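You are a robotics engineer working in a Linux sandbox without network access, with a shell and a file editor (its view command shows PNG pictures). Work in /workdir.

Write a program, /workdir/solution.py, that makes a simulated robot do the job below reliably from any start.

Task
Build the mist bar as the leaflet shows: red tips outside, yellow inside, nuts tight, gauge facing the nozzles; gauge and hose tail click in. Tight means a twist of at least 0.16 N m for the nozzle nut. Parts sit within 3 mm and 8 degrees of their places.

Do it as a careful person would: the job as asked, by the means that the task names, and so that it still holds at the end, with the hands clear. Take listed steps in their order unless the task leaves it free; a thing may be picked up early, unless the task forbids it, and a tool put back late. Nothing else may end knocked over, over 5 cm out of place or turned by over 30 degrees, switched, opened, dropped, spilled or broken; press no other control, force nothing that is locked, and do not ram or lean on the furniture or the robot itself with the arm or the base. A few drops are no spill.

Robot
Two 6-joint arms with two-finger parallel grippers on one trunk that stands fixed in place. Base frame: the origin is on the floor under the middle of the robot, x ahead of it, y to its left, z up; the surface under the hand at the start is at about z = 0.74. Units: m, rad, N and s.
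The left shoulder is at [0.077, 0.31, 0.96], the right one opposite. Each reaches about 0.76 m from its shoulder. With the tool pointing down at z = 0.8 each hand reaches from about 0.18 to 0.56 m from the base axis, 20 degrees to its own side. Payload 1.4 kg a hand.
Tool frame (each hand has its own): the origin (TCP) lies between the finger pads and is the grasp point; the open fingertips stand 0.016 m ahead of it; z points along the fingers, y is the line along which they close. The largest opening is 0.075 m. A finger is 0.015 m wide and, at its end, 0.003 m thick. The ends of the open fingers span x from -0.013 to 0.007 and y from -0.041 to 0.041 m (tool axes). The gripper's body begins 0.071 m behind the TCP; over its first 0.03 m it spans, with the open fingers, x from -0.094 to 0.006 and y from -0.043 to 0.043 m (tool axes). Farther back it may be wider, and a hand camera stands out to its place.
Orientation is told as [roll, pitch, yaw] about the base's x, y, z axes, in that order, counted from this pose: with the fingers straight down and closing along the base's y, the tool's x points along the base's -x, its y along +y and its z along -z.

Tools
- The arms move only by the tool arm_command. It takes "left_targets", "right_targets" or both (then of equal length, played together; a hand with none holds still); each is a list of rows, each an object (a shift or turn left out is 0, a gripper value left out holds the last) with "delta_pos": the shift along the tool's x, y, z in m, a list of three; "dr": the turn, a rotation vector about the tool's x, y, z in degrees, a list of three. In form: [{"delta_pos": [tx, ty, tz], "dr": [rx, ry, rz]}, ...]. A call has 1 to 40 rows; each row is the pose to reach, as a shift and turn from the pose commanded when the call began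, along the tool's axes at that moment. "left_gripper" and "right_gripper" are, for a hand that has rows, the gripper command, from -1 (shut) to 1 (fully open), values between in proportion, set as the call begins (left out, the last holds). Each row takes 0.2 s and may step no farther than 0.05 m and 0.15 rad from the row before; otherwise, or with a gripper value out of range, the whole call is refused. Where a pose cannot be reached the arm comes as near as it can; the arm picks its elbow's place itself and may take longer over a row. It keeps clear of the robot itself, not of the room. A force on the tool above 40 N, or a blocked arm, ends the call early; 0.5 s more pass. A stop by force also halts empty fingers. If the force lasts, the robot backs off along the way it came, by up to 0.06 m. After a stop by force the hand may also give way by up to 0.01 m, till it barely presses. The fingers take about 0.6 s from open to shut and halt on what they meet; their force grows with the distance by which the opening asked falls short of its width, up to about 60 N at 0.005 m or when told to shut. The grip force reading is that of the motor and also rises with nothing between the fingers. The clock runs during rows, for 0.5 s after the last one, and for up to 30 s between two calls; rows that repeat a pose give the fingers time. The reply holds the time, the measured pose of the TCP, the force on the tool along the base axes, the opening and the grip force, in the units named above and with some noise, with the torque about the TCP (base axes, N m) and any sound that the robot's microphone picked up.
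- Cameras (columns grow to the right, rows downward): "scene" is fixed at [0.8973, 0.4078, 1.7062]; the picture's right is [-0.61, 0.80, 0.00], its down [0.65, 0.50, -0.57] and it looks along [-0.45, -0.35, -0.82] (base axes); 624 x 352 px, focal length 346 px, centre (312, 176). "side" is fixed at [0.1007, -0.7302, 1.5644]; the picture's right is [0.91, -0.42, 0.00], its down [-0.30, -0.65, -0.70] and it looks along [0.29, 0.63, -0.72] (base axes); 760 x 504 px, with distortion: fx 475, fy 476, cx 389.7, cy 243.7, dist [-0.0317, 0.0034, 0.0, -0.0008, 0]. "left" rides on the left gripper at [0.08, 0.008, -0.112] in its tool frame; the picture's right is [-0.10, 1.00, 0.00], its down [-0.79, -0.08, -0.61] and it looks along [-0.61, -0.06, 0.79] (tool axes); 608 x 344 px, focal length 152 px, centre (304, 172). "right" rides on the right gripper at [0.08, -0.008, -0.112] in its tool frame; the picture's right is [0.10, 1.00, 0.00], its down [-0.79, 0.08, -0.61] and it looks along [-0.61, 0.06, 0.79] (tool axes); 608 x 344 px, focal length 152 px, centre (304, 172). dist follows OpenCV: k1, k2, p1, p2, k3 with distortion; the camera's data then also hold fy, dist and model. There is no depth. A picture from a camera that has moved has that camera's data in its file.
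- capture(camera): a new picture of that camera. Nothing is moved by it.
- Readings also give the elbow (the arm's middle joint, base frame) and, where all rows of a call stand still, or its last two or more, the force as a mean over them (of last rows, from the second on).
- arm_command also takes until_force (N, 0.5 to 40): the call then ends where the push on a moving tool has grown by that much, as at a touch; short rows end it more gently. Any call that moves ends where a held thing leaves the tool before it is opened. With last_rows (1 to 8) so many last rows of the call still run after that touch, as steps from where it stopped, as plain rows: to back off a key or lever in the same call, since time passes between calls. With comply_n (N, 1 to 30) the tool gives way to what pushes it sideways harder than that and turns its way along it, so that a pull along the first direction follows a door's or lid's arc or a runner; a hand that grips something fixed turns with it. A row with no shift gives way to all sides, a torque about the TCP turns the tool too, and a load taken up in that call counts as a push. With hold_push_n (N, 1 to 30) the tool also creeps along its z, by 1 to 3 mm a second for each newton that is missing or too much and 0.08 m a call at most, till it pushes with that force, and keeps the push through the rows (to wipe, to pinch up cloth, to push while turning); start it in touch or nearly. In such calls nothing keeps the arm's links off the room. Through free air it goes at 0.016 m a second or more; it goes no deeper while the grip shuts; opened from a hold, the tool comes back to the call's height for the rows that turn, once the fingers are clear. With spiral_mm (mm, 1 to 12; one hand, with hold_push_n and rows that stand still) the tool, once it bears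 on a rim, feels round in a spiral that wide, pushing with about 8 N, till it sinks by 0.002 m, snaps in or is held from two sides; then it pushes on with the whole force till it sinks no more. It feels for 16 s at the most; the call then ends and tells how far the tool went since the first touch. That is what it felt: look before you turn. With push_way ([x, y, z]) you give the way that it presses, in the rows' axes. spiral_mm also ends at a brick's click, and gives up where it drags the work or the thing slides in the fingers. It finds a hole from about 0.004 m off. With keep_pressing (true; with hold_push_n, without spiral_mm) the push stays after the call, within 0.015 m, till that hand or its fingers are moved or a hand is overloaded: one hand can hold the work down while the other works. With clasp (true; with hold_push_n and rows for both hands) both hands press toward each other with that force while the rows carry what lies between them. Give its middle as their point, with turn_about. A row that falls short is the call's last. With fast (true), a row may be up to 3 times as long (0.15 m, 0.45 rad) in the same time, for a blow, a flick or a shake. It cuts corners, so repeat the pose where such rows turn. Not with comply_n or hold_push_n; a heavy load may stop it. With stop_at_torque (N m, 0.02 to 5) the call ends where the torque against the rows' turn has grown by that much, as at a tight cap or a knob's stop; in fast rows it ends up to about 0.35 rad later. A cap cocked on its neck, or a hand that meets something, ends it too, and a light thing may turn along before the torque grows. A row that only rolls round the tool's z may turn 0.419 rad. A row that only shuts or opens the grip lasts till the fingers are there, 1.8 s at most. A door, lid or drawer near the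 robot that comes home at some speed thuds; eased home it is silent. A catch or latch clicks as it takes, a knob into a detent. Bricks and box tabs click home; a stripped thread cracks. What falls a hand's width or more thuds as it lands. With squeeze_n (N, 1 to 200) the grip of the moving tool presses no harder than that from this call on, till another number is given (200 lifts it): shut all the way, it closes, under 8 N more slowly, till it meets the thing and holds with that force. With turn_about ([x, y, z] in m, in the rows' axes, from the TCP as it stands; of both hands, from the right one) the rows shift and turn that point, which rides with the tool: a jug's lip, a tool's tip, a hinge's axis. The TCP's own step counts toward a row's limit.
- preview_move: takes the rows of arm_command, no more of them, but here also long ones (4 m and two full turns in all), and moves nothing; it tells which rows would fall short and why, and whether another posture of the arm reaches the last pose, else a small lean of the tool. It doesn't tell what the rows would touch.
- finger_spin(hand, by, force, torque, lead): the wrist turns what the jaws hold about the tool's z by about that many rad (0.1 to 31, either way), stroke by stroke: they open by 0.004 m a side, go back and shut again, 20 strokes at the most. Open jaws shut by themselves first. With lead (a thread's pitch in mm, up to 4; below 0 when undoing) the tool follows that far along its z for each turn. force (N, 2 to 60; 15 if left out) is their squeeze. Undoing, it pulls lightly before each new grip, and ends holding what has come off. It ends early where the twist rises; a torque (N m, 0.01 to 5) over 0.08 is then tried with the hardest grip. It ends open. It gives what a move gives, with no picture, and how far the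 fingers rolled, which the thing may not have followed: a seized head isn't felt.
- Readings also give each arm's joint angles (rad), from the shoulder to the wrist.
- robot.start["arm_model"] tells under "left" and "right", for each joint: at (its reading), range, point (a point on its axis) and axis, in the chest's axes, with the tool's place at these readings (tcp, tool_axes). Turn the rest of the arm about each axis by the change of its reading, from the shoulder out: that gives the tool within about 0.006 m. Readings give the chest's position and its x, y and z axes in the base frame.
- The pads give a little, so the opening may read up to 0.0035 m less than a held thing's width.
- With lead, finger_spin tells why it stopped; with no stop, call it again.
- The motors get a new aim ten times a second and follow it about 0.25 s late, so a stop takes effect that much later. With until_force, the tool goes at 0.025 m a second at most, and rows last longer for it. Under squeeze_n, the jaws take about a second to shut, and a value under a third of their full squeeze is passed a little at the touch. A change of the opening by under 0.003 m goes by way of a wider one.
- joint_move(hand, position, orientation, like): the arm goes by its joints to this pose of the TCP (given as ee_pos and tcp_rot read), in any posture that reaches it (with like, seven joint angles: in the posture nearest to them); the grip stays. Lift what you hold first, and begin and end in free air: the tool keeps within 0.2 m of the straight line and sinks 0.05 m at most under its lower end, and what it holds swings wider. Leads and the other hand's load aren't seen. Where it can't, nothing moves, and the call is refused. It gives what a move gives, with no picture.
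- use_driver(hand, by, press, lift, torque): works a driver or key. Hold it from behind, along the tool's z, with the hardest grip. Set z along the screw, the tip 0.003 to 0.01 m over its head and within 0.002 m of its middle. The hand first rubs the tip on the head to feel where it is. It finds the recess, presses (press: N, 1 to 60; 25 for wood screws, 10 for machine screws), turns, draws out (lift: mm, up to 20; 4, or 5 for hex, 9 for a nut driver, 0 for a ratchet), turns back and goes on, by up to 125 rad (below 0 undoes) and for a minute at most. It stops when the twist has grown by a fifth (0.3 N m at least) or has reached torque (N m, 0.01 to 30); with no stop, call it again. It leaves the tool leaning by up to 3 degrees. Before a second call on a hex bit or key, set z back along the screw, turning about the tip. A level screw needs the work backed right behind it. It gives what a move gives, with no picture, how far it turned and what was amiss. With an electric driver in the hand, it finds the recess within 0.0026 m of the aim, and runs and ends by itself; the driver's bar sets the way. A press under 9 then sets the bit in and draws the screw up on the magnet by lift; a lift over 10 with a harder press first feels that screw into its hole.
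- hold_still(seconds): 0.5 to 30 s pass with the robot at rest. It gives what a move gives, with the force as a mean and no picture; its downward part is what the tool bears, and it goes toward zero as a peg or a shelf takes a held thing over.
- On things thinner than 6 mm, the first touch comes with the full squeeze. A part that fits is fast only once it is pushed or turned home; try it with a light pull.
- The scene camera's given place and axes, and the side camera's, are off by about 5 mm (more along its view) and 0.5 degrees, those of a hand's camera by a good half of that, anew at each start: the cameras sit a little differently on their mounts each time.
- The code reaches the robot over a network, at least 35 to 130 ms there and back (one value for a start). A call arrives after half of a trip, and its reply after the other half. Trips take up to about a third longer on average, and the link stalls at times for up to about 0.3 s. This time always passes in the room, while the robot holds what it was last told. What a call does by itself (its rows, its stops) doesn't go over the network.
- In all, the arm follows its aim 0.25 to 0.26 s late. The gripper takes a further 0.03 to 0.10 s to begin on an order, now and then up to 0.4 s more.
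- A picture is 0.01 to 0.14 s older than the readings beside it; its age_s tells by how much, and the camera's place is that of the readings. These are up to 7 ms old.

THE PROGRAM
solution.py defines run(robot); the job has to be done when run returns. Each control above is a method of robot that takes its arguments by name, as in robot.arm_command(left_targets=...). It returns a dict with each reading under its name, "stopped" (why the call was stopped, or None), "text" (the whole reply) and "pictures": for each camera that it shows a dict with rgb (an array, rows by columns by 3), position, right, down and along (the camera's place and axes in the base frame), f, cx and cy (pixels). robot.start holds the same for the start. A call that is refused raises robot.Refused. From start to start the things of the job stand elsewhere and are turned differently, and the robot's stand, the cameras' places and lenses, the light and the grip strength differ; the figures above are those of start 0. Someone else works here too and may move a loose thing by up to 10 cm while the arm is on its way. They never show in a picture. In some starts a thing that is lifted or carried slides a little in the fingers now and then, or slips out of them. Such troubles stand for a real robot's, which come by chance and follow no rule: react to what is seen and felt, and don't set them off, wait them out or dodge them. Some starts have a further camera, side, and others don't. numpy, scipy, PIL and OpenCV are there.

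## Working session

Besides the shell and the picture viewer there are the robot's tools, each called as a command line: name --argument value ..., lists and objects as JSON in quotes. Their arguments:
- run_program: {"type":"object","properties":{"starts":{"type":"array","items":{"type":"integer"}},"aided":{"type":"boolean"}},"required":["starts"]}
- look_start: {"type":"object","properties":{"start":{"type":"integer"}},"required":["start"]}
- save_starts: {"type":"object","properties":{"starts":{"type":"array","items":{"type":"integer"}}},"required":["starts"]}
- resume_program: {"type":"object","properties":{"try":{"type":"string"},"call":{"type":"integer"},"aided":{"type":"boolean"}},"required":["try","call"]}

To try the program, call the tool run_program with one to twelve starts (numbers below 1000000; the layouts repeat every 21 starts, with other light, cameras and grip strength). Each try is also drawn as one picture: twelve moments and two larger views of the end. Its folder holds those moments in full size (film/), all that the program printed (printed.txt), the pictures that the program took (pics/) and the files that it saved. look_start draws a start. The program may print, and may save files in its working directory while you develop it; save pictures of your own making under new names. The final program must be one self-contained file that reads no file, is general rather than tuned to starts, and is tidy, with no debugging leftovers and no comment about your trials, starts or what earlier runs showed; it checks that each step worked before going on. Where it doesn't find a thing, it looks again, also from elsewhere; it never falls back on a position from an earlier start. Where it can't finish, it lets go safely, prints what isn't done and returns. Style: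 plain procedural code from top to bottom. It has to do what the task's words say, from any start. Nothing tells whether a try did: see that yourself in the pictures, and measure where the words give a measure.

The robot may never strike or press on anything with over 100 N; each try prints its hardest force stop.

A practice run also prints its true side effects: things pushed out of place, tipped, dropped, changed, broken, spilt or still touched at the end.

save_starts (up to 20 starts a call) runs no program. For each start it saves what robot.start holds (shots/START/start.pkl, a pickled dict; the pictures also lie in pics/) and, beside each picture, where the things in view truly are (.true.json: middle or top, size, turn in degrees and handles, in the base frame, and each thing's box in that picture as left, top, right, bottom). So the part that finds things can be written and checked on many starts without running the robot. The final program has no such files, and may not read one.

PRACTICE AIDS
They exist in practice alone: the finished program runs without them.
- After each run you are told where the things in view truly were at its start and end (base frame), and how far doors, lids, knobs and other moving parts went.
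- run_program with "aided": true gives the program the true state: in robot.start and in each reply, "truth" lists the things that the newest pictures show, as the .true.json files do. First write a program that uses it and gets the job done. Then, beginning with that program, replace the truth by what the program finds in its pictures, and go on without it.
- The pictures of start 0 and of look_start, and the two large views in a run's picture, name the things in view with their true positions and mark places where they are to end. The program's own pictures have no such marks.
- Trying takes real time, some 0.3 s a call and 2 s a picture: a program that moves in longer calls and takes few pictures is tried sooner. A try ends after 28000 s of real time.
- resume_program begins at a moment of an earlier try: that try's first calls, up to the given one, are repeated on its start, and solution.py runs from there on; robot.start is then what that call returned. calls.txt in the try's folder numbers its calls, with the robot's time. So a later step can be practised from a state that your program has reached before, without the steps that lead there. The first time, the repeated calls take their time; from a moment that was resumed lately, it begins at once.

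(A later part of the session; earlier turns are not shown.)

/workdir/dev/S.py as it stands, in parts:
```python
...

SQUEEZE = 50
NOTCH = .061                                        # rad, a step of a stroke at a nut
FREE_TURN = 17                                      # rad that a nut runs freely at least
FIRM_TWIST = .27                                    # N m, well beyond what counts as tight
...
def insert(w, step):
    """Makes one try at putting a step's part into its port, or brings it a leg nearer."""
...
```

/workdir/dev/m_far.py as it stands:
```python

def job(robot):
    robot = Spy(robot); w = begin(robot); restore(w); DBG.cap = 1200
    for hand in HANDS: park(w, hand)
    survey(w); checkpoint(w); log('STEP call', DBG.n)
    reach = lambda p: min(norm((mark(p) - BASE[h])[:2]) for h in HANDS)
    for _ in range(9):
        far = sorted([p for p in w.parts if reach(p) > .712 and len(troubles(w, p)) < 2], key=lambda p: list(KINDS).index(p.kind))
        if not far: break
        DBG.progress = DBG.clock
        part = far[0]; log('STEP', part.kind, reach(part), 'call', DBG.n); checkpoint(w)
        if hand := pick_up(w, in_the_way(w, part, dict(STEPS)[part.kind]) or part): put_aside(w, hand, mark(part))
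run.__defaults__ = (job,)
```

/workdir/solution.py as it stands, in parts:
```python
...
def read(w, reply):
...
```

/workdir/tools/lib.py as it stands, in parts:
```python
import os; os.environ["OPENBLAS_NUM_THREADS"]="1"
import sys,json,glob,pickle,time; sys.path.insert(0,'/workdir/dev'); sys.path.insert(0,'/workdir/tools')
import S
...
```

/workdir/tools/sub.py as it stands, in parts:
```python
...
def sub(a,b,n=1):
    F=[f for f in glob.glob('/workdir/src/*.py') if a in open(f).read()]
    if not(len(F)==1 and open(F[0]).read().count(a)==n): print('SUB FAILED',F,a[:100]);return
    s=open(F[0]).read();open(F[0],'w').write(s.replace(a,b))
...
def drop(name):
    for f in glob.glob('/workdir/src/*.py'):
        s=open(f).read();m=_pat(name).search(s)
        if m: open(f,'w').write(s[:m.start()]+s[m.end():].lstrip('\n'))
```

```bash
cd /workdir; cat src/e_move.py; cat src/b_shapes.py
```

```text
# ---------------------------------------------------------------- moving

TRUNK = [block(0, 0, 163, 420, 780, 905), rod(70, 0, 1500)] + [
    rod(50, 905, 1000, None, 60, y) for y in (-300, 300)]
RUN_UP = np.array([.014, 0, 0, 0, .015, .015])
SIDE = {"left": 1, "right": -1}


def hand_shape(w, hand, gap, load=True):
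    """Spheres that outline a hand with its camera and its load: rows of x, y, z, radius."""
    spheres = []
    for side, s in itertools.product((-1, 1), (0, .07, .16, .28, .43, .6, .8, 1)):
        tip, root = finger(side, gap).reshape(2, 2, 2, 3)
        back, front = tip + s * (root - tip)
        spheres += [(*p, .004 * s) for p in np.linspace(back, front, int(3 + 4 * s)).reshape(-1, 3)]
    spheres += [(x, y, -.085, .017) for x in (-.08, -.056, -.032, -.008) for y in (-.03, 0, .03)]
    spheres += [(-.044, 0, z, .038) for z in (-.11, -.14, -.17)]
    spheres += [(x, 0, -.112, .012) for x in (0, .02, .04, .06)]
    spheres += [(.088, .008 * SIDE[hand], -.122, .018)]
    part = w.arm[hand].part
    if load and part:
        spheres += [(*p, 0) for p in corners(placed(part.grasp, KINDS[part.kind].body))]
    return np.array(spheres)


def obstacles(w, without=None):
    solids = TRUNK + w.furniture + placed(manifold_pose(w.x), MANIFOLD + fitted_solids(w))
    return solids + [s for p in w.parts if p is not without for s in placed(p.T, KINDS[p.kind].body)]


def clearance(poses, shape, solids):
    """Free room, up to 3 cm, round a shape at each of the poses."""
    points = apply_all(poses, shape[:, :3]).reshape(-1, 3)
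    order = np.argsort(points[:, 1])
    ys, room = points[order, 1], points[:, 2] - TABLE
    for solid in solids:
        middle, reach = solid.T[:3, 3], np.abs(solid.T[:3, :3]) @ solid.half + .06
        near = order[slice(*np.searchsorted(ys, [middle[1] - reach[1], middle[1] + reach[1]]))]
        near = near[(np.abs(points[near] - middle) < reach).all(1)]
        if len(near):
            room[near] = np.minimum(room[near], distance(solid, points[near]))
    return np.minimum((room.reshape(*poses.shape[:-2], len(shape)) - shape[:, 3]).min(-1), .03)


def leeway(w, hand, poses):
    """How far the joints are from their limits, and the arm from swinging into the trunk."""
    q = joints_for(w, hand, poses)
    return np.minimum(np.minimum(q - LOW, HIGH - q).min(-1), 1.2 + SIDE[hand] * q[..., 0])


def explain(hand, told, q):
    """The joint angles near the coarse reading q that give the finer reading of the pose."""
    scale = np.repeat([1e4, 2.5e3], 3)
    J = jacobian(hand, q) * scale[:, None]
    error = unshift(inv(forward(hand, q)) @ told) * scale
    return q + np.linalg.solve(J.T @ J + np.eye(6) / .0015 ** 2, J.T @ error)


def read(w, reply):
    w.reply = reply
    w.heard += str(reply.get("heard") or "")
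    for hand, arm in w.arm.items():
        q = np.array(reply[hand + "_joint angles"])[[0, 1, 3, 4, 5, 6]] - [0, 0, 0, 0, np.pi / 2, 0]
        q[[0, 4, 5]] *= -SIDE[hand]
        turned = Rotation.from_euler("xyz", reply[hand + "_tcp_rot"]).as_matrix()
        arm.told = frame(reply[hand + "_ee_pos"], turned) @ DOWN
        arm.reading, arm.gap = explain(hand, arm.told, q), reply[hand + "_finger_gap"]
        arm.q = np.clip(arm.q, arm.reading - PLAY, arm.reading)


def command(w, hand, aims, opening=None, **options):
    """Sends joint aims as rows; False if the arm was stopped or fell short."""
    arm, rows = w.arm[hand], []
    for a, b in zip([arm.aim] + list(aims), aims):
        for n in itertools.count(1):
            q = limited(np.linspace(a, b, n + 1))
            T = forward(hand, q)
            steps = unshift(inv(T[:-1]) @ T[1:])
            if norm(steps[:, :3]).max() < .04 and norm(steps[:, 3:]).max() < .135:
                break
        rows += list(q[1:])
    if opening is not None:
        options[hand + "_gripper"] = opening / .0375 - 1
    for k in range(0, len(rows), 40):
        q = np.array(rows[k:k + 40])
        options[hand + "_targets"] = [
            {"delta_pos": d[:3].tolist(), "dr": np.degrees(d[3:]).tolist()}
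            for d in unshift(inv(forward(hand, arm.aim)) @ forward(hand, q))]
        try:
            reply = w.robot.arm_command(**options)
        except w.robot.Refused:
            log("   REFUSED", sys.exc_info()[1])  #D
            return False
        for aim in q:
            arm.aim, arm.q = aim, np.clip(arm.q, aim - arm.trail[1], aim - arm.trail[0])
        read(w, reply)
        note_call(w, hand, options)  #D
        if w.reply["stopped"] or any("out of reach" in key for key in w.reply):
            arm.aim, arm.adrift, arm.load = arm.q, True, 0
            return False
    return True


def anchor(w, hand):
    """Makes the commanded pose known again, as it is not after a stop."""
    arm = w.arm[hand]
    for _ in range(3):
        aim = arm.q
        T = forward(hand, aim) @ DOWN
        try:
            read(w, w.robot.joint_move(
                hand=hand, position=T[:3, 3].tolist(), like=list(w.reply[hand + "_joint angles"]),
                orientation=Rotation.from_matrix(T[:3, :3]).as_euler("xyz").tolist()))
            arm.aim, arm.adrift = aim, bool(w.reply["stopped"])
            break
        except w.robot.Refused:
            log("   REFUSED", sys.exc_info()[1])  #D
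            above = raised(w, hand, aim, .04)
            command(w, hand, [above, above * [.85, 1, 1, 1, 1, 1]])
    log("   anchor", hand, arm.adrift, ((arm.q - aim) * 1e3).round(1))  #D


def pressing(hand, q, point, force):
    """How far the soft joints must be aimed past q to press down with a point of the tool."""
    down = -force * forward(hand, q)[2, :3]
    return jacobian(hand, q).T @ np.r_[down, np.cross(point, down)] / STIFFNESS


def leads(w, hand, q):
    """How far each joint must be aimed past q to get there, going down and going up."""
    arm = w.arm[hand]
    weight = KINDS[arm.part.kind].weight if arm.part else 0
    return arm.trail - pressing(hand, q, [0, 0, PINCH], weight)


def follow(w, hand, path, opening=None, exact=False, load=0):
    """Leads the joints along a path, each aimed ahead by as much as it is known to trail."""
    arm = w.arm[hand]
    lead, last, way, aims = arm.aim - arm.q - arm.load, arm.q, np.full(6, -1), [arm.aim]
    for q in path:
        moves = np.abs(q - last) > 7e-4
        way = np.where(moves, q > last, way)
        lead = np.where(moves, leads(w, hand, q)[way, range(6)], lead)
        last = np.where(moves, q, last)
        aims.append(q + lead + load)
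    if exact:
        aims[-1:] = aims[-1] + np.outer([.55, .28, .1, 0], aims[-2] - aims[-1])
    arm.load = load
    arrived = command(w, hand, aims[1:], opening)
    note_follow(w, hand, path, lead, way, exact)  #D
    if arrived and exact and not np.any(load):
        j = np.flatnonzero(way >= 0)
        arm.trail[way[j], j] += .3 * np.clip(path[-1] - arm.q, -.008, .008)[j]
        arm.trail = np.clip(arm.trail, -.03, .03)
    return arrived


def inch(w, hand, step, extra=0):
    """Moves some joints by a small step, while the others rest in the middle of their friction."""
    arm = w.arm[hand]
    low, high = leads(w, hand, arm.q)
    lead, arm.load = (low + high) / 2 + np.sign(step) * ((high - low) / 2 + extra), 0
    return command(w, hand, [arm.q + lead + share * step for share in (.6, 1)])


def nudge(w, hand, point, goal):
    """Brings a point of the tool to a goal close by, by three joints; returns the miss."""
    joints, step, extra = [1, 3, 4], np.zeros(6), np.full(6, -.002)
    for attempt in range(9):
        T, J = tool(w, hand), jacobian(hand, w.arm[hand].q)[:, joints]
        J, miss = T[:3, :3] @ (J[:3] + np.cross(J[3:].T, point).T), goal - apply(T, point)
        need = np.linalg.solve(J, miss)
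        far = np.abs(need) * norm(J.T) > np.array([.0007, .0005, .0004]) * (1 + attempt / 8)
        if not far.any() or attempt == 8 or w.arm[hand].adrift:
            break
        extra[joints] += .5 * np.clip(need * np.sign(step[joints]), -.006, .003)
        step[joints] = far * need
        inch(w, hand, step, extra)
    log("     nudge", attempt, (miss * 1e3).round(1), (extra[joints] * 1e3).round(1))  #D
    return norm(miss)


def within_limits(w, hand, poses):
    return list(limited(joints_for(w, hand, poses)))


def vertical(w, hand, T, z0, z1, step):
    """Joint path from z0 to z1 above the pose T."""
    heights = np.linspace(z0, z1, int(np.ceil(abs(z1 - z0) / step + 1e-6)) + 1)[1:]
    return within_limits(w, hand, up(heights) @ T)


def run_up(w, hand, T):
    """A short joint path into T that always takes up the joints' play from the same side."""
    shares = np.array([1, 1, .7, .4, 0])
    return list(within_limits(w, hand, up(.007 * shares) @ T) + np.outer(shares, RUN_UP))


def rise(w, hand, height, opening=None, step=.01):
    return follow(w, hand, vertical(w, hand, tool(w, hand), 0, height, step), opening)


def grip(w, hand, opening, rows=3, **options):
    """Works the fingers while the arm keeps its aim; returns their opening."""
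    command(w, hand, [w.arm[hand].aim] * rows, opening, **options)
    return w.arm[hand].gap


def ease(w, hand, opening=None, **options):
    """Takes the strain off the arm where it stands."""
    arm = w.arm[hand]
    arm.load = 0
    command(w, hand, [arm.q + arm.trail.mean(0)] * 3, opening, **options)


def raised(w, hand, q, height):
    """Joint angles that lift the tool from where q has it, drawn in if it must be."""
    T = tool_pose(w.x, hand, q)
    back = np.outer([0, .01, .03, .06, .1], [-np.cos(q[0]), -np.sin(q[0]), 0])
    options = joints_for(w, hand, frame(back) @ up(height) @ T)
    return limited(options[np.argmax(options[:, 2] >= min(q[2], LOW[2]) - 1e-6)])


def glide(hand, stops):
    """Joint rows through the stops, gathering speed and slowing down gently between them."""
    rows = []
    for a, b in zip(stops, stops[1:]):
        T = forward(hand, np.linspace(a, b, 9))
        steps = unshift(inv(T[:-1]) @ T[1:])
        length = 8 * max(norm(steps[:, :3]).max(), .3 * norm(steps[:, 3:]).max())
        count = int(max(42 * length + 1, 18 * np.sqrt(length)))
        rows += list(a + np.outer(np.sin(np.linspace(0, np.pi / 2, count + 1)[1:]) ** 2, b - a))
    return rows


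def travel(w, hand, T, opening=None):
    """Takes a hand up, across at the lowest level that has ample room, and down to the pose T."""
    arm = w.arm[hand]
    if w.busy not in (None, hand):
        park(w, w.busy)
    w.busy = hand
    if arm.adrift:
        anchor(w, hand)
    ending, solids = run_up(w, hand, T), obstacles(w)
    shape, ways = hand_shape(w, hand, max(arm.gap, opening or 0)), []
    ends = np.array([arm.q, ending[0]])
    poses = tool_pose(w.x, hand, ends)
    need = min(.024, .5 * norm(np.diff(apply_all(poses, shape[:, :3]), axis=0)[..., :2]).max())
    for level in poses[:, 2, 3].min() + np.array([0, .02, .04, .06, .08, .1, .125, .15, .2]):
        a, b = (raised(w, hand, q, max(0, level - z)) for q, z in zip(ends, poses[:, 2, 3]))
        tucked = np.r_[(a[0] + b[0]) / 2, 0, 1.7, .9, 0, 0]
        for way in ([a, b], [a, tucked, b])[:1 + (len(ways) > 5)]:
            across, lifting, lowering = (
                clearance(tool_pose(w.x, hand, np.vstack(
                    [np.linspace(p, q, int(np.abs(p - q).max() / .025) + 2) for p, q in zip(leg, leg[1:])])),
                    shape, solids) for leg in (way, [ends[0], a], [ends[1], b]))
            lack = min(across.min() - need, 0) + sum(
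                2 * min(leg.min() - min(leg[0] - .002, .016), 0) for leg in (lifting, lowering))
            ways.append((lack, way))
        lack, way = max(ways, key=lambda entry: entry[0])
        if lack == 0:
            break
    if lack < -.008: log("   TIGHT way", hand, round(lack, 4), round(need, 4))  #D
    return follow(w, hand, glide(hand, [arm.q, *way, ending[0]]) + ending[1:], opening, exact=True)


def watch_pose(hand, swing, radius, height, tilt):
    swing *= SIDE[hand]
    return pinch([*BASE[hand][:2] + radius * np.array([np.cos(swing), np.sin(swing)]),
                  TABLE + height], swing, tilt)


def park(w, hand):
    travel(w, hand, watch_pose(hand, .7, .26, .21, .1))
    w.busy = None


def capture(w, camera):
    """Takes a picture once the arm is at rest, and masks the hand and its load in it."""
    for _ in range(5):
        reply = w.robot.capture(camera=camera)
        w.heard += str(reply.get("heard") or "")
        view = develop(camera, reply["pictures"][camera])
        view.bare = view.free
        if camera not in HANDS:
            note_view(w, view)  #D
            return view
        arm = w.arm[camera]
        q = explain(camera, view.told @ inv(arm.mount), arm.reading)
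        if norm((forward(camera, q) - arm.told)[:3, 3]) < .003:
            break
        log("   MOVING", ((q - arm.q) * 1e3).round(1))  #D
        read(w, w.robot.hold_still(seconds=.5))
    arm.q = view.q = np.clip(arm.q, q - PLAY, q)
    view.mount = arm.mount
    from_tool = inv(camera_pose(w.x, view)) @ tool(w, camera)
    palm = corners([block(-44, 0, 52, 55, -100, -69), rod(33, -140, -100, None, -44)])
    for points in (finger(-1, arm.gap), finger(1, arm.gap), palm):
        blot(view, view.bare, apply(from_tool, points))
    view.free = cv2.erode(view.bare, np.ones((7, 7)))
    for solid in placed(arm.part.grasp, KINDS[arm.part.kind].body) if arm.part else []:
        blot(view, view.free, apply(from_tool, corners([solid])))
    note_view(w, view)  #D
    return view


def look(w, camera, search=False):
    """Takes a picture, and refines the calibration if the manifold shows in it."""
    view = capture(w, camera)
    calibrate(w, view, search)
    return view


# ---------------------------------------------------------------- shapes

def rod(radius, z0, z1, colour=None, x=0, y=0, bores=(0, 0)):
    return Record(T=frame(np.array([x, y, (z0 + z1) / 2]) / 1e3), round=True, colour=colour,
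                  half=np.array([radius, radius, (z1 - z0) / 2]) / 1e3, bores=bores)


def block(x, y, half_x, half_y, z0, z1, colour=None):
    return Record(T=frame(np.array([x, y, (z0 + z1) / 2]) / 1e3), round=False, colour=colour,
                  half=np.array([half_x, half_y, (z1 - z0) / 2]) / 1e3, bores=None)


def placed(T, solids):
    return [Record(**{**vars(s), "T": T @ s.T}) for s in solids]


def corners(solids):
    square = np.array(list(itertools.product((-1, 1), repeat=3)))
    ring = np.array([(np.cos(a), np.sin(a), z) for a in np.arange(12) * np.pi / 6 for z in (-1, 1)])
    return np.vstack([apply(s.T, (ring if s.round else square) * s.half) for s in solids])


def distance(solid, points):
    """Signed distance of points from a solid."""
    p = np.abs(apply(inv(solid.T), points))
    if solid.round:
        d = np.stack([np.hypot(p[..., 0], p[..., 1]), p[..., 2]], -1) - solid.half[1:]
    else:
        d = p - solid.half
    return norm(np.maximum(d, 0)) + np.minimum(d.max(-1), 0)


def entry(solids, eye, rays):
    """Where rays from eye enter each solid, in units of their length; inf where they miss."""
    T, h = np.array([s.T for s in solids]), np.array([s.half for s in solids])[..., None] - 2e-4
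    R = np.swapaxes(T[:, :3, :3], 1, 2)
    o, d = R @ (eye - T[:, :3, 3])[..., None], R @ rays.T + 1e-12
    a, b = (-h - o) / d, (h - o) / d
    near, far = np.minimum(a, b).max(1), np.maximum(a, b).min(1)
    A, B, C = ((u * v)[:, :2].sum(1) for u, v in ((d, d), (d, o), (o, o)))
    radius = np.array([[s.half[0] - 2e-4 if s.round else 9] for s in solids])
    root = np.sqrt(np.maximum(B * B - A * (C - radius ** 2), 0))
    near, far = np.maximum(near, (-B - root) / A), np.minimum(far, (root - B) / A)
    return np.where(far > np.maximum(near, 0), near, np.inf)


TABLE = .74
NOZZLES = (-87, -29, 29, 87)
MANIFOLD = ([block(0, -21, 119, 17, 12, 44), block(0, 47, 80.6, 16, 12, 44),
             block(0, 13.5, 11.7, 17.5, 16, 39),
             block(-98, 0, 16, 67, 0, 10), block(98, 0, 16, 67, 0, 10),
             rod(10.5, 44, 60, "yellow", -58, 47, (4.7, 0)),
             rod(12, 44, 55.7, None, 58, 47), rod(13, 55.7, 60, "blue", 58, 47, (6.6, 0))]
            + [rod(11.5, 44, 58.4, "yellow", x, -21) for x in NOZZLES]
            + [rod(9.5, 58.4, 70, None, x, -21, (6, 0)) for x in NOZZLES])
LEAFLET = placed(turn("x", np.radians(60)), [block(0, 150, 210, 150, 0, 3)])
BOARD = [block(0, 0, 128, 133, 0, 8)]
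HOLDERS = ([rod(11.5, 8, 18, None, 0, 30, (6.5, 0))],
           [rod(9.5, 8, 21, None, 0, 85, (5, 0))]
           + [rod(11, 8, 18, None, x, -85, (6, 0)) for x in (-90, -30, 30, 90)]
           + [rod(9.5, 8, 12, None, x, -7, (4.5, 0)) for x in (-90, -30, 30, 90)])


def spray_tip(colour):
    return Record(body=[rod(4.1, .6, 4, colour), rod(8.5, 4, 6.5, colour), rod(5.25, 6.5, 17.9, colour)],
                  colour=colour, mark=.009, hold=.0173, width=.011, lying=103,
                  rims=[.004], berth=.006, rest=0, play=.001, weight=0)


# A part's origin is its foot.  mark: height of its coloured bulk; hold: height of the grasp;
# width: the opening at which it is held; lying: its lean in degrees when it lies; play: how far
# off it still enters its port; weight: in N.  Heights above its seat: rims, where a miss stops it;
# rest, where it sits before it is screwed down.
KINDS = {
    "strainer": Record(body=[rod(5.5, 1, 22), rod(8.25, 22, 30.8, "green", bores=(4.8, 0))],
                       colour="green", mark=.0265, hold=.0265, width=.0165, lying=83,
                       rims=[.022], berth=.006, rest=0, play=.0012, weight=0),
    "red tip": spray_tip("red"),
    "yellow tip": spray_tip("yellow"),
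    "nut": Record(body=[rod(14, 0, 22, "black", bores=(6.3, 10))],
                  colour="black", mark=.011, hold=.014, width=.028, lying=90,
                  rims=[.011, .019], berth=.014, rest=.005, play=.0015, weight=.05),
    "hose tail": Record(body=[rod(6, 0, 14), rod(12, 14, 32, "blue"), rod(5, 32, 56)],
                        colour="blue", mark=.023, hold=.026, width=.0225, lying=90,
                        rims=[.014], berth=.006, rest=0, play=.0012, weight=.2),
    "gauge": Record(body=[rod(4.5, 0, 14, "yellow"), block(0, 0, 7, 7, 14, 29, "yellow")]
                    + placed(up(.054) @ turn("x", np.pi / 2), [rod(25, -11, 11)]),
                    colour="yellow", mark=.018, hold=.057, width=.0216, lying=90,
                    rims=[.014], berth=.006, rest=0, play=.001, weight=.7),
}
ON_RIM = 68                                         # the lean of a gauge that lies on its rim

# The leaflet's steps in their order: a kind of part and its seat on the manifold.
STEPS = [(kind, frame(np.array([x, y, z]) / 1e3)) for kind, xs, y, z in (
    ("strainer", NOZZLES, -21, 48), ("red tip", (-87, 87), -21, 75),
    ("yellow tip", (-29, 29), -21, 75), ("nut", NOZZLES, -21, 63),
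    ("hose tail", (58,), 47, 46), ("gauge", (-58,), 47, 46)) for x in xs]
```

```bash
cd /workdir; cat tools/sub.py tools/u4.py tools/build.py tools/g tools/st.py; grep -n headroom src/*
```

```text
import glob,re
def sub(a,b,n=1):
    F=[f for f in glob.glob('/workdir/src/*.py') if a in open(f).read()]
    if not(len(F)==1 and open(F[0]).read().count(a)==n): print('SUB FAILED',F,a[:100]);return
    s=open(F[0]).read();open(F[0],'w').write(s.replace(a,b))
def _pat(name): return re.compile(r'^def %s\(.*?(?=\n\n\n\S|\n*\Z)'%name,re.S|re.M)
def redef(text,after=None):
    """replace top-level functions by name; new ones go after the one before"""
    for body in re.split(r'\n(?=def )','\n'+text.strip('\n'))[1:]:
        name=re.match(r'def (\w+)',body)[1];body=body.rstrip('\n')
        for n in (name,after):
            F=[f for f in sorted(glob.glob('/workdir/src/*.py')) if _pat(n).search(open(f).read())]
            if F:
                s=open(F[0]).read();open(F[0],'w').write(_pat(n).sub(lambda m:body if n==name else m[0]+'\n\n\n'+body,s,1));break
        else: print('REDEF FAILED',name)
        after=name
def drop(name):
    for f in glob.glob('/workdir/src/*.py'):
        s=open(f).read();m=_pat(name).search(s)
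        if m: open(f,'w').write(s[:m.start()]+s[m.end():].lstrip('\n'))
from st import *
for run in sys.argv[1:]:
    D=load(run);w,D=state(run,sorted(D['points'])[0]);print(run)
    for p in sorted(w.parts,key=lambda p:list(KINDS).index(p.kind)):
        if min(stretch(h,p) for h in HANDS)>.7:
            t=time.time();r=route(w,p,0);print('       ',p.kind,round(stretch('left',p),3),r and width_of(p.kind,r.grasp),round(time.time()-t,1))
            g=[p for p in w.parts if p.kind=='gauge'][0]
            if not r and p is not g:
                flat = np.full((2, 4, len(TILTS)), np.inf);flat[0] = ((TILTS - 1.14) / .05) ** 2
                route(w,g,flat);a=w.arm['left'];a.part=g;a.gap=.0216;g.grasp=inv(pinch([0,0,.057],0,1.14));w.parts=[q for q in w.parts if q is not g]
                t=time.time();best_drag(w,'left',p);print('       t',round(time.time()-t,1));w.parts.append(g);a.part=None
            w.parts=[q for q in w.parts if q is not p]
import glob,sys,re
def source(debug=True):
    s=''.join(open(f).read() for f in sorted(glob.glob('/workdir/src/[a-y]_*.py')))
    if not debug: s=''.join(l for l in s.splitlines(True) if not l.rstrip().endswith('#D'))
    return s.rstrip()+'\n'
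if __name__=='__main__':
    mode=sys.argv[1] if len(sys.argv)>1 else 'lib'
    dbg=open('/workdir/src/z_debug.py').read()
    open('/workdir/dev/S.py','w').write(source()+dbg)
    if mode=='final': open('/workdir/solution.py','w').write(source(False))
    elif mode!='lib': open('/workdir/solution.py','w').write(source()+dbg+(open(mode).read() if mode!='debug' else ''))
#!/bin/bash
# g RUN t0 t1 pattern exclude
awk -v a=$2 -v b=$3 '$1>=a && $1<=b' /workdir/runs/$1/out.txt | grep -E "${4:-.}" | grep -v -E "${5:-zzzz}" | grep -v -E "${CAL:- cal }" | sed 's/  */ /g; s/\[ /[/g; s/ \]/]/g; s/ man \[.*//' | cut -c1-${W:-130}
# st.py RUN N : parts at a checkpoint against the truth
from lib import *
def state(run,n=None,t=None):
    D=load(run);w=world(int(run.split('start')[1]))
    n=max(k for k in D['points'] if k<=n)
    vars(w).update(pickle.loads(D['points'][n]));return w,D
if __name__=='__main__':
    w,D=state(sys.argv[1],int(sys.argv[2]))
    print(w.x[48:])
    for p in w.parts: print(p.kind,mark(p).round(3),round(np.degrees(lean(p.T))),round(p.merit,2))
src/h_hand.py:19:def headroom(part, T, gap):
```

```bash
cd /workdir; cat > /tmp/e.py <<'EOF'
import sys; sys.path.insert(0,'/workdir/tools')
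from sub import *
drop('headroom')
sub("SQUEEZE = 50\n","SQUEEZE = 50\nDRAG = .04                                          # m, a stroke that slides a far part nearer\n")
EOF
python /tmp/e.py; python tools/build.py; cd tools; timeout 500 python u4.py 025_start8 025_start29 025_start20 025_start83 025_start16 025_start33
```

```text
025_start8
        strainer 0.746 None 0.4
   0    route gauge left tilt 68 cost 4.5 5.4 slant -0.02 
   0    drag 0 5.8 [-0.15  1.26  0.4   0.19]
   0    drag -0.35 4.6 [-0.3   1.22  0.6   0.11]
       t 1.1
   0    route strainer left tilt 58 cost 0.5 0.5 slant 0.0 
        strainer 0.708 0.0165 0.0
   0    route red tip left tilt 56 cost 9.4 9.4 slant -0.35 
        red tip 0.715 0.011 0.4
   0    route yellow tip left tilt 56 cost 3.8 3.8 slant 0.0 
        yellow tip 0.704 0.011 0.0
   0    route gauge left tilt 68 cost 4.5 4.5 slant -0.02 
        gauge 0.74 0.05354888180247719 0.2
025_start29
   0    route strainer left tilt 58 cost 0.5 0.5 slant 0.0 
        strainer 0.704 0.0165 0.1
        strainer 0.741 None 0.3
   0    drag 0 5.7 [-0.15  1.22  0.6   0.21]
   0    drag -0.35 3.9 [-0.15  1.22  0.6   0.03]
       t 0.9
        red tip 0.72 None 0.2
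   0    drag 0 2.3 [0.   1.19 0.4  0.07]
       t 3.3
   0    route yellow tip left tilt 56 cost 4.8 4.8 slant -0.12 
        yellow tip 0.704 0.011 0.4
        gauge 0.74 None 0.2
025_start20
        yellow tip 0.754 None 0.3
   0    route gauge left tilt 66 cost 0.3 0.3 slant 0.0 
   0    drag 0 9.7 [-0.15  1.22  0.8   0.27]
   0    drag -0.35 4.9 [-0.3   1.19  0.8   0.12]
       t 1.8
025_start83
        yellow tip 0.737 None 0.2
   0    route gauge left tilt 66 cost 0.2 0.3 slant 0.0 
   0    drag 0 5.9 [-0.3   1.15  0.6   0.22]
   0    drag -0.35 3.7 [-0.3   1.15  0.6   0.05]
       t 2.1
025_start16
        yellow tip 0.716 None 0.3
   0    route gauge left tilt 64 cost 0.2 0.5 slant 0.0 
   0    drag 0 2.9 [-0.15  1.15  0.4   0.09]
       t 3.9
025_start33
   0    route gauge left tilt 64 cost 1.3 1.3 slant 0.0 
        gauge 0.729 0.0216 0.0
```

```bash
cd /workdir; cat src/f_survey.py; ls runs | tail -30
```

```text
# ---------------------------------------------------------------- finding things

CELL = .004
GRID = np.stack(np.meshgrid(np.arange(.1, 1, CELL), np.arange(-.85, .85, CELL), [TABLE]), -1)[:, :, 0]
ON_TABLE = spread(.008, .008, .001, .003, .003, .04)


def from_above(views, colours, height):
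    """For each colour, the share of the views that show it at a height over each cell."""
    points, total, votes = GRID + [0, 0, height], 200., dict.fromkeys(colours, 0.)
    for view in views:
        seen = apply(inv(view.pose), points)
        uv, weight = pixels(view, seen), in_sight(view, points) * view.K[0, 0] / norm(seen)
        total = total + weight
        for colour in colours:
            votes[colour] = votes[colour] + weight * sample(view.maps[colour], uv)
    return {colour: (vote / total).astype(np.float32) for colour, vote in votes.items()}


def peaks(score, apart, least, most):
    """Cells of a map that are the best within a distance, the best first."""
    score, found = score.copy(), []
    while score.max() > least and len(found) < most:
        found.append(np.unravel_index(score.argmax(), score.shape))
        score[norm(GRID - GRID[found[-1]]) < apart] = -np.inf
    return found


def footprints(wood, patches, yaws, least):
    """Poses at which patches (weight, x0, x1, y0, y1) of bare and covered table fit best."""
    span = np.arange(-70, 71) * CELL
    across, along = np.meshgrid(span, span)
    scores = []
    for yaw in yaws:
        x, y = across * np.cos(yaw) + along * np.sin(yaw), along * np.cos(yaw) - across * np.sin(yaw)
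        masks = [(x > x0) & (x < x1) & (y > y0) & (y < y1) for _, x0, x1, y0, y1 in patches]
        kernel = sum(patch[0] * mask / mask.sum() for patch, mask in zip(patches, masks))
        scores.append(cv2.filter2D(wood, -1, kernel, borderType=cv2.BORDER_CONSTANT))
    best = np.argmax(scores, 0)
    return [frame(GRID[cell]) @ turn("z", yaws[best[cell]])
            for cell in peaks(np.max(scores, 0), .08, least, 6)]


def find_furniture(w, views):
    """Finds the table's outline, the leaflet, and the two boards with their holders."""
    wood = from_above(views, ["wood"], .004)["wood"]
    _, labels, stats, _ = cv2.connectedComponentsWithStats((wood > .6).astype(np.uint8))
    bare = labels == 1 + stats[1:, cv2.CC_STAT_AREA].argmax()
    hull = cv2.convexHull(cv2.findNonZero(bare.astype(np.uint8)))
    top = cv2.fillConvexPoly(np.zeros(bare.shape, np.uint8), hull, 1)
    w.table = cv2.distanceTransform(top, cv2.DIST_L2, 5) * CELL     # distance from its edge

    patches = [(1, -.21, .21, -.02, 0), (-1.6, -.21, .21, 0, .03),
               (.3, -.23, -.21, 0, .02), (.3, .21, .23, 0, .02)]
    leaflets = [fit(views, LEAFLET, T, 2 * ON_TABLE, (5, 3, 2, 1.2))
                for T in footprints(wood, patches, np.radians(np.arange(-160, -20, 2.5)), .4)]
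    w.leaflet = placed(max(leaflets, key=lambda f: f.score).T, LEAFLET) if leaflets else []

    w.furniture, w.boards = list(w.leaflet), []
    patches = [(-1, -.13, .13, -.13, .13)]
    for a, b in ((.13, .15), (-.15, -.13)):
        patches += [(.25, a, b, -.13, .13), (.25, -.13, .13, a, b)]
    boards = [fit(views, BOARD, T, ON_TABLE, (3, 2, 1.2))
              for T in footprints(wood, patches, np.radians(np.arange(0, 90, 3)), .3)]
    for board in sorted(boards, key=lambda b: -b.score):
        middle = board.T[:3, 3]
        if (board.score > .35 and all(distance(s, middle) > .09 for s in w.boards)
                and all(distance(s, middle + [0, 0, .17]) > .1 for s in w.leaflet)):
            options = [(fit(views, BOARD + rings, T, ON_TABLE / 9, (1,)), rings)
                       for T in board.T @ turn("z", np.arange(4) * np.pi / 2) for rings in HOLDERS]
            board, rings = max(options, key=lambda o: (o[0].score - .2) * o[0].count)
            w.boards += placed(board.T, BOARD)
            w.furniture += placed(board.T, BOARD + rings)
    log("furniture", len(w.leaflet), len(w.boards), len(w.furniture))  #D


def surface(w, point):
    on_board = any(distance(s, np.array([*point[:2], TABLE + .004])) < 0 for s in w.boards)
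    return TABLE + .008 * on_board


def underside(kind, T):
    return min(T[2, 3], corners(placed(T, KINDS[kind].body))[:, 2].min())


def resting(w, kind, point, yaw, tipped=0):
    """Pose of a part, tipped by so many degrees, that rests with its mark over a point."""
    axis = "y" if tipped == ON_RIM else "x"
    T = turn("z", yaw) @ turn(axis, np.radians(tipped)) @ up(-KINDS[kind].mark)
    return frame([*point[:2], surface(w, point) - underside(kind, T)]) @ T


def mark(part):
    return apply(part.T, [0, 0, KINDS[part.kind].mark])


def window(view, point, radius):
    """Pixels of a round patch about a point, and their distance from it in radii."""
    seen = apply(inv(view.pose), point)
    u = np.cross(seen, [0, 1, 0])
    axes = np.array([u, np.cross(seen, u)])
    steps = np.stack(np.meshgrid(*[np.linspace(-1, 1, 41)] * 2), -1).reshape(-1, 2)
    steps = steps[norm(steps) <= 1]
    patch = seen + radius * steps @ (axes / norm(axes)[:, None])
    usable = in_sight(view, apply(view.pose, patch))
    return pixels(view, patch)[usable], norm(steps)[usable]


def colour_middle(views, colour, point):
    """Triangulates the middle of the patch of a colour that lies near a point."""
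    for radius in (.026, .02, .02):
        A, b = np.eye(3) * .02, point * .02
        for view in views:
            uv, off = window(view, point, radius)
            weight = sample(view.maps[colour], uv) * (1 - off ** 4)
            if weight.sum() > 20:
                d = rays(view, weight @ uv / weight.sum())
                across = np.eye(3) - np.outer(d, d) / (d @ d)
                A, b = A + across, b + across @ view.pose[:3, 3]
        point = np.linalg.solve(A, b)
    return point


def overlap(views, kind, T, others):
    """How well the colour that a part would show at T matches the views, from 0 to 1."""
    spec, shares = KINDS[kind], []
    solids = placed(T, spec.body)
    for view in views:
        uv, _ = window(view, apply(T, [0, 0, spec.mark]), .024 if kind == "nut" else .02)
        if len(uv):
            depth = entry(solids + others, view.pose[:3, 3], rays(view, uv))
            first = np.where(np.isfinite(depth.min(0)), depth.argmin(0), -1)
            due = np.isin(first, [i for i, s in enumerate(solids) if s.colour == spec.colour])
            shown = sample(view.maps[spec.colour], uv)
            shares.append((2 * shown[due].sum(), due.sum() + shown[due | (first < 0)].sum()))
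    both, either = np.sum(shares + [(0, 30)], 0)
    return both / either


def screens(w, views, point, without=None):
    """The solids that may hide something at a point from the views."""
    sight = np.vstack([np.linspace(point, view.pose[:3, 3], 30) for view in views])
    return [s for s in obstacles(w, without) if distance(s, sight).min() < .025]


def locate(w, kind, views, point, without=None):
    """Finds how a part near a point stands, leans or lies."""
    spec, others = KINDS[kind], screens(w, views, point, without)
    point, yaws = colour_middle(views, spec.colour, point), np.arange(12) * np.pi / 6
    perched = min(distance(s, point) for s in placed(manifold_pose(w.x), MANIFOLD)) < .03
    ways = [(yaw, 0, .02, 0) for yaw in yaws[:6 if kind == "gauge" else 1]]
    ways += [(yaw, spec.lying, .06, .04) for yaw in yaws]
    if kind == "gauge":
        ways += [(yaw, ON_RIM, .1, .06) for yaw in yaws]
    else:
        ways += [(0, 180, .02, .06)] + [(yaw, 40, .3, .07) for yaw in yaws[::2]]
    results = []
    for yaw, tipped, wobble, unlikely in ways:
        T = resting(w, kind, point, yaw, tipped)
        start = up(point[2] - apply(T, [0, 0, spec.mark])[2]) @ T
        doubt = doubt_at(inv(start) @ frame(point), .005, .005, .005, wobble, wobble, .25)
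        found = fit(views, spec.body, start if perched else T, doubt, (3, 1.8, 1), others, start)
        found.kind, found.overlap = kind, overlap(views, kind, found.T, others)
        afloat = underside(kind, found.T) - surface(w, point)
        afloat = min(afloat, 0) if perched else afloat
        found.merit = found.score + found.overlap - unlikely - min(.2, 1500 * afloat ** 2)
        found.upright = tipped == 0 and not perched
        results.append(found)
    return max(results, key=lambda found: found.merit)


def troubles(w, part):
    """The failed tries at a part where it now is."""
    return [t for t in w.troubles if t.kind == part.kind and norm(t.place - mark(part)) < .02]


def credit(w, part):
    """How far a find is believed; the manifold's shadows and brass mimic parts."""
    x, y, _ = apply(inv(manifold_pose(w.x)), mark(part))
    return (part.merit + (part.kind == "hose tail") - .15 * len(troubles(w, part))
            - .5 * (abs(x) < .12 and -.04 < y < .065))


def find_parts(w, views, wanted):
    """Finds the loose parts; wanted lists the kind of each."""
    manifold, masked = placed(manifold_pose(w.x), MANIFOLD + fitted_solids(w)), []
    for view in views:
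        free = np.ones_like(view.free)
        for solid in w.leaflet + [s for s in manifold if s.round or s.colour]:
            blot(view, free, apply(inv(view.pose), corners([solid])))
        masked.append(within(view, view.free * cv2.erode(free, np.ones((3, 3)))))
    colours, heights = sorted({KINDS[kind].colour for kind in wanted}), np.arange(.008, .06, .009)
    layers, found, w.parts = [from_above(masked, colours, h) for h in heights], [], []
    for colour in colours:
        blur, tried = 2 if colour == "black" else 1, []
        votes = np.array([cv2.GaussianBlur(layer[colour], (0, 0), blur) for layer in layers])
        for cell in peaks(votes.max(0) * (w.table > 0), .02, .08, 50):
            point = GRID[cell] + [0, 0, heights[votes.argmax(0)[cell]]]
            seen = [(view, apply(inv(view.pose), [point])) for view in masked if in_sight(view, [point])]
            seen.sort(key=lambda s: -s[0].K[0, 0] / norm(s[1][0])
                      * (.2 + sample(s[0].maps[colour], pixels(*s))[0]))
            best = [view for view, _ in seen[:4]]
            point = colour_middle(best, colour, point)
            if len(best) > 1 and len(tried) < 14 and all(norm(point - p) > .012 for p in tried):
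                tried.append(point)
                found += [locate(w, kind, best, point) for kind in sorted(set(wanted))
                          if KINDS[kind].colour == colour]
    DBG.found = found  #D
    for part in sorted(found, key=lambda p: -credit(w, p)):
        taken = manifold + [s for p in w.parts for s in placed(p.T, KINDS[p.kind].body)]
        alike = [p for p in w.parts if p.kind == part.kind]
        if (part.merit > .7 and len(alike) < wanted.count(part.kind)
                and min(distance(s, mark(part)) for s in taken) > .003
                and all(norm(mark(part) - mark(p)) > .017 for p in alike)):
            w.parts.append(part)


021_start62
021_start8
021_start83
022_start29
023_start104
023_start16
023_start20
023_start29
023_start41
023_start62
023_start83
024_start21
024_start22
024_start23
024_start24
024_start25
024_start27
024_start28
024_start31
024_start32
024_start34
025_start16
025_start20
025_start29
025_start33
025_start37
025_start50
025_start71
025_start8
025_start83
```

```bash
cd /workdir; python tools/build.py dev/m_far.py; python -c "import ast;ast.parse(open('solution.py').read())"
```

```text
(no output)
```

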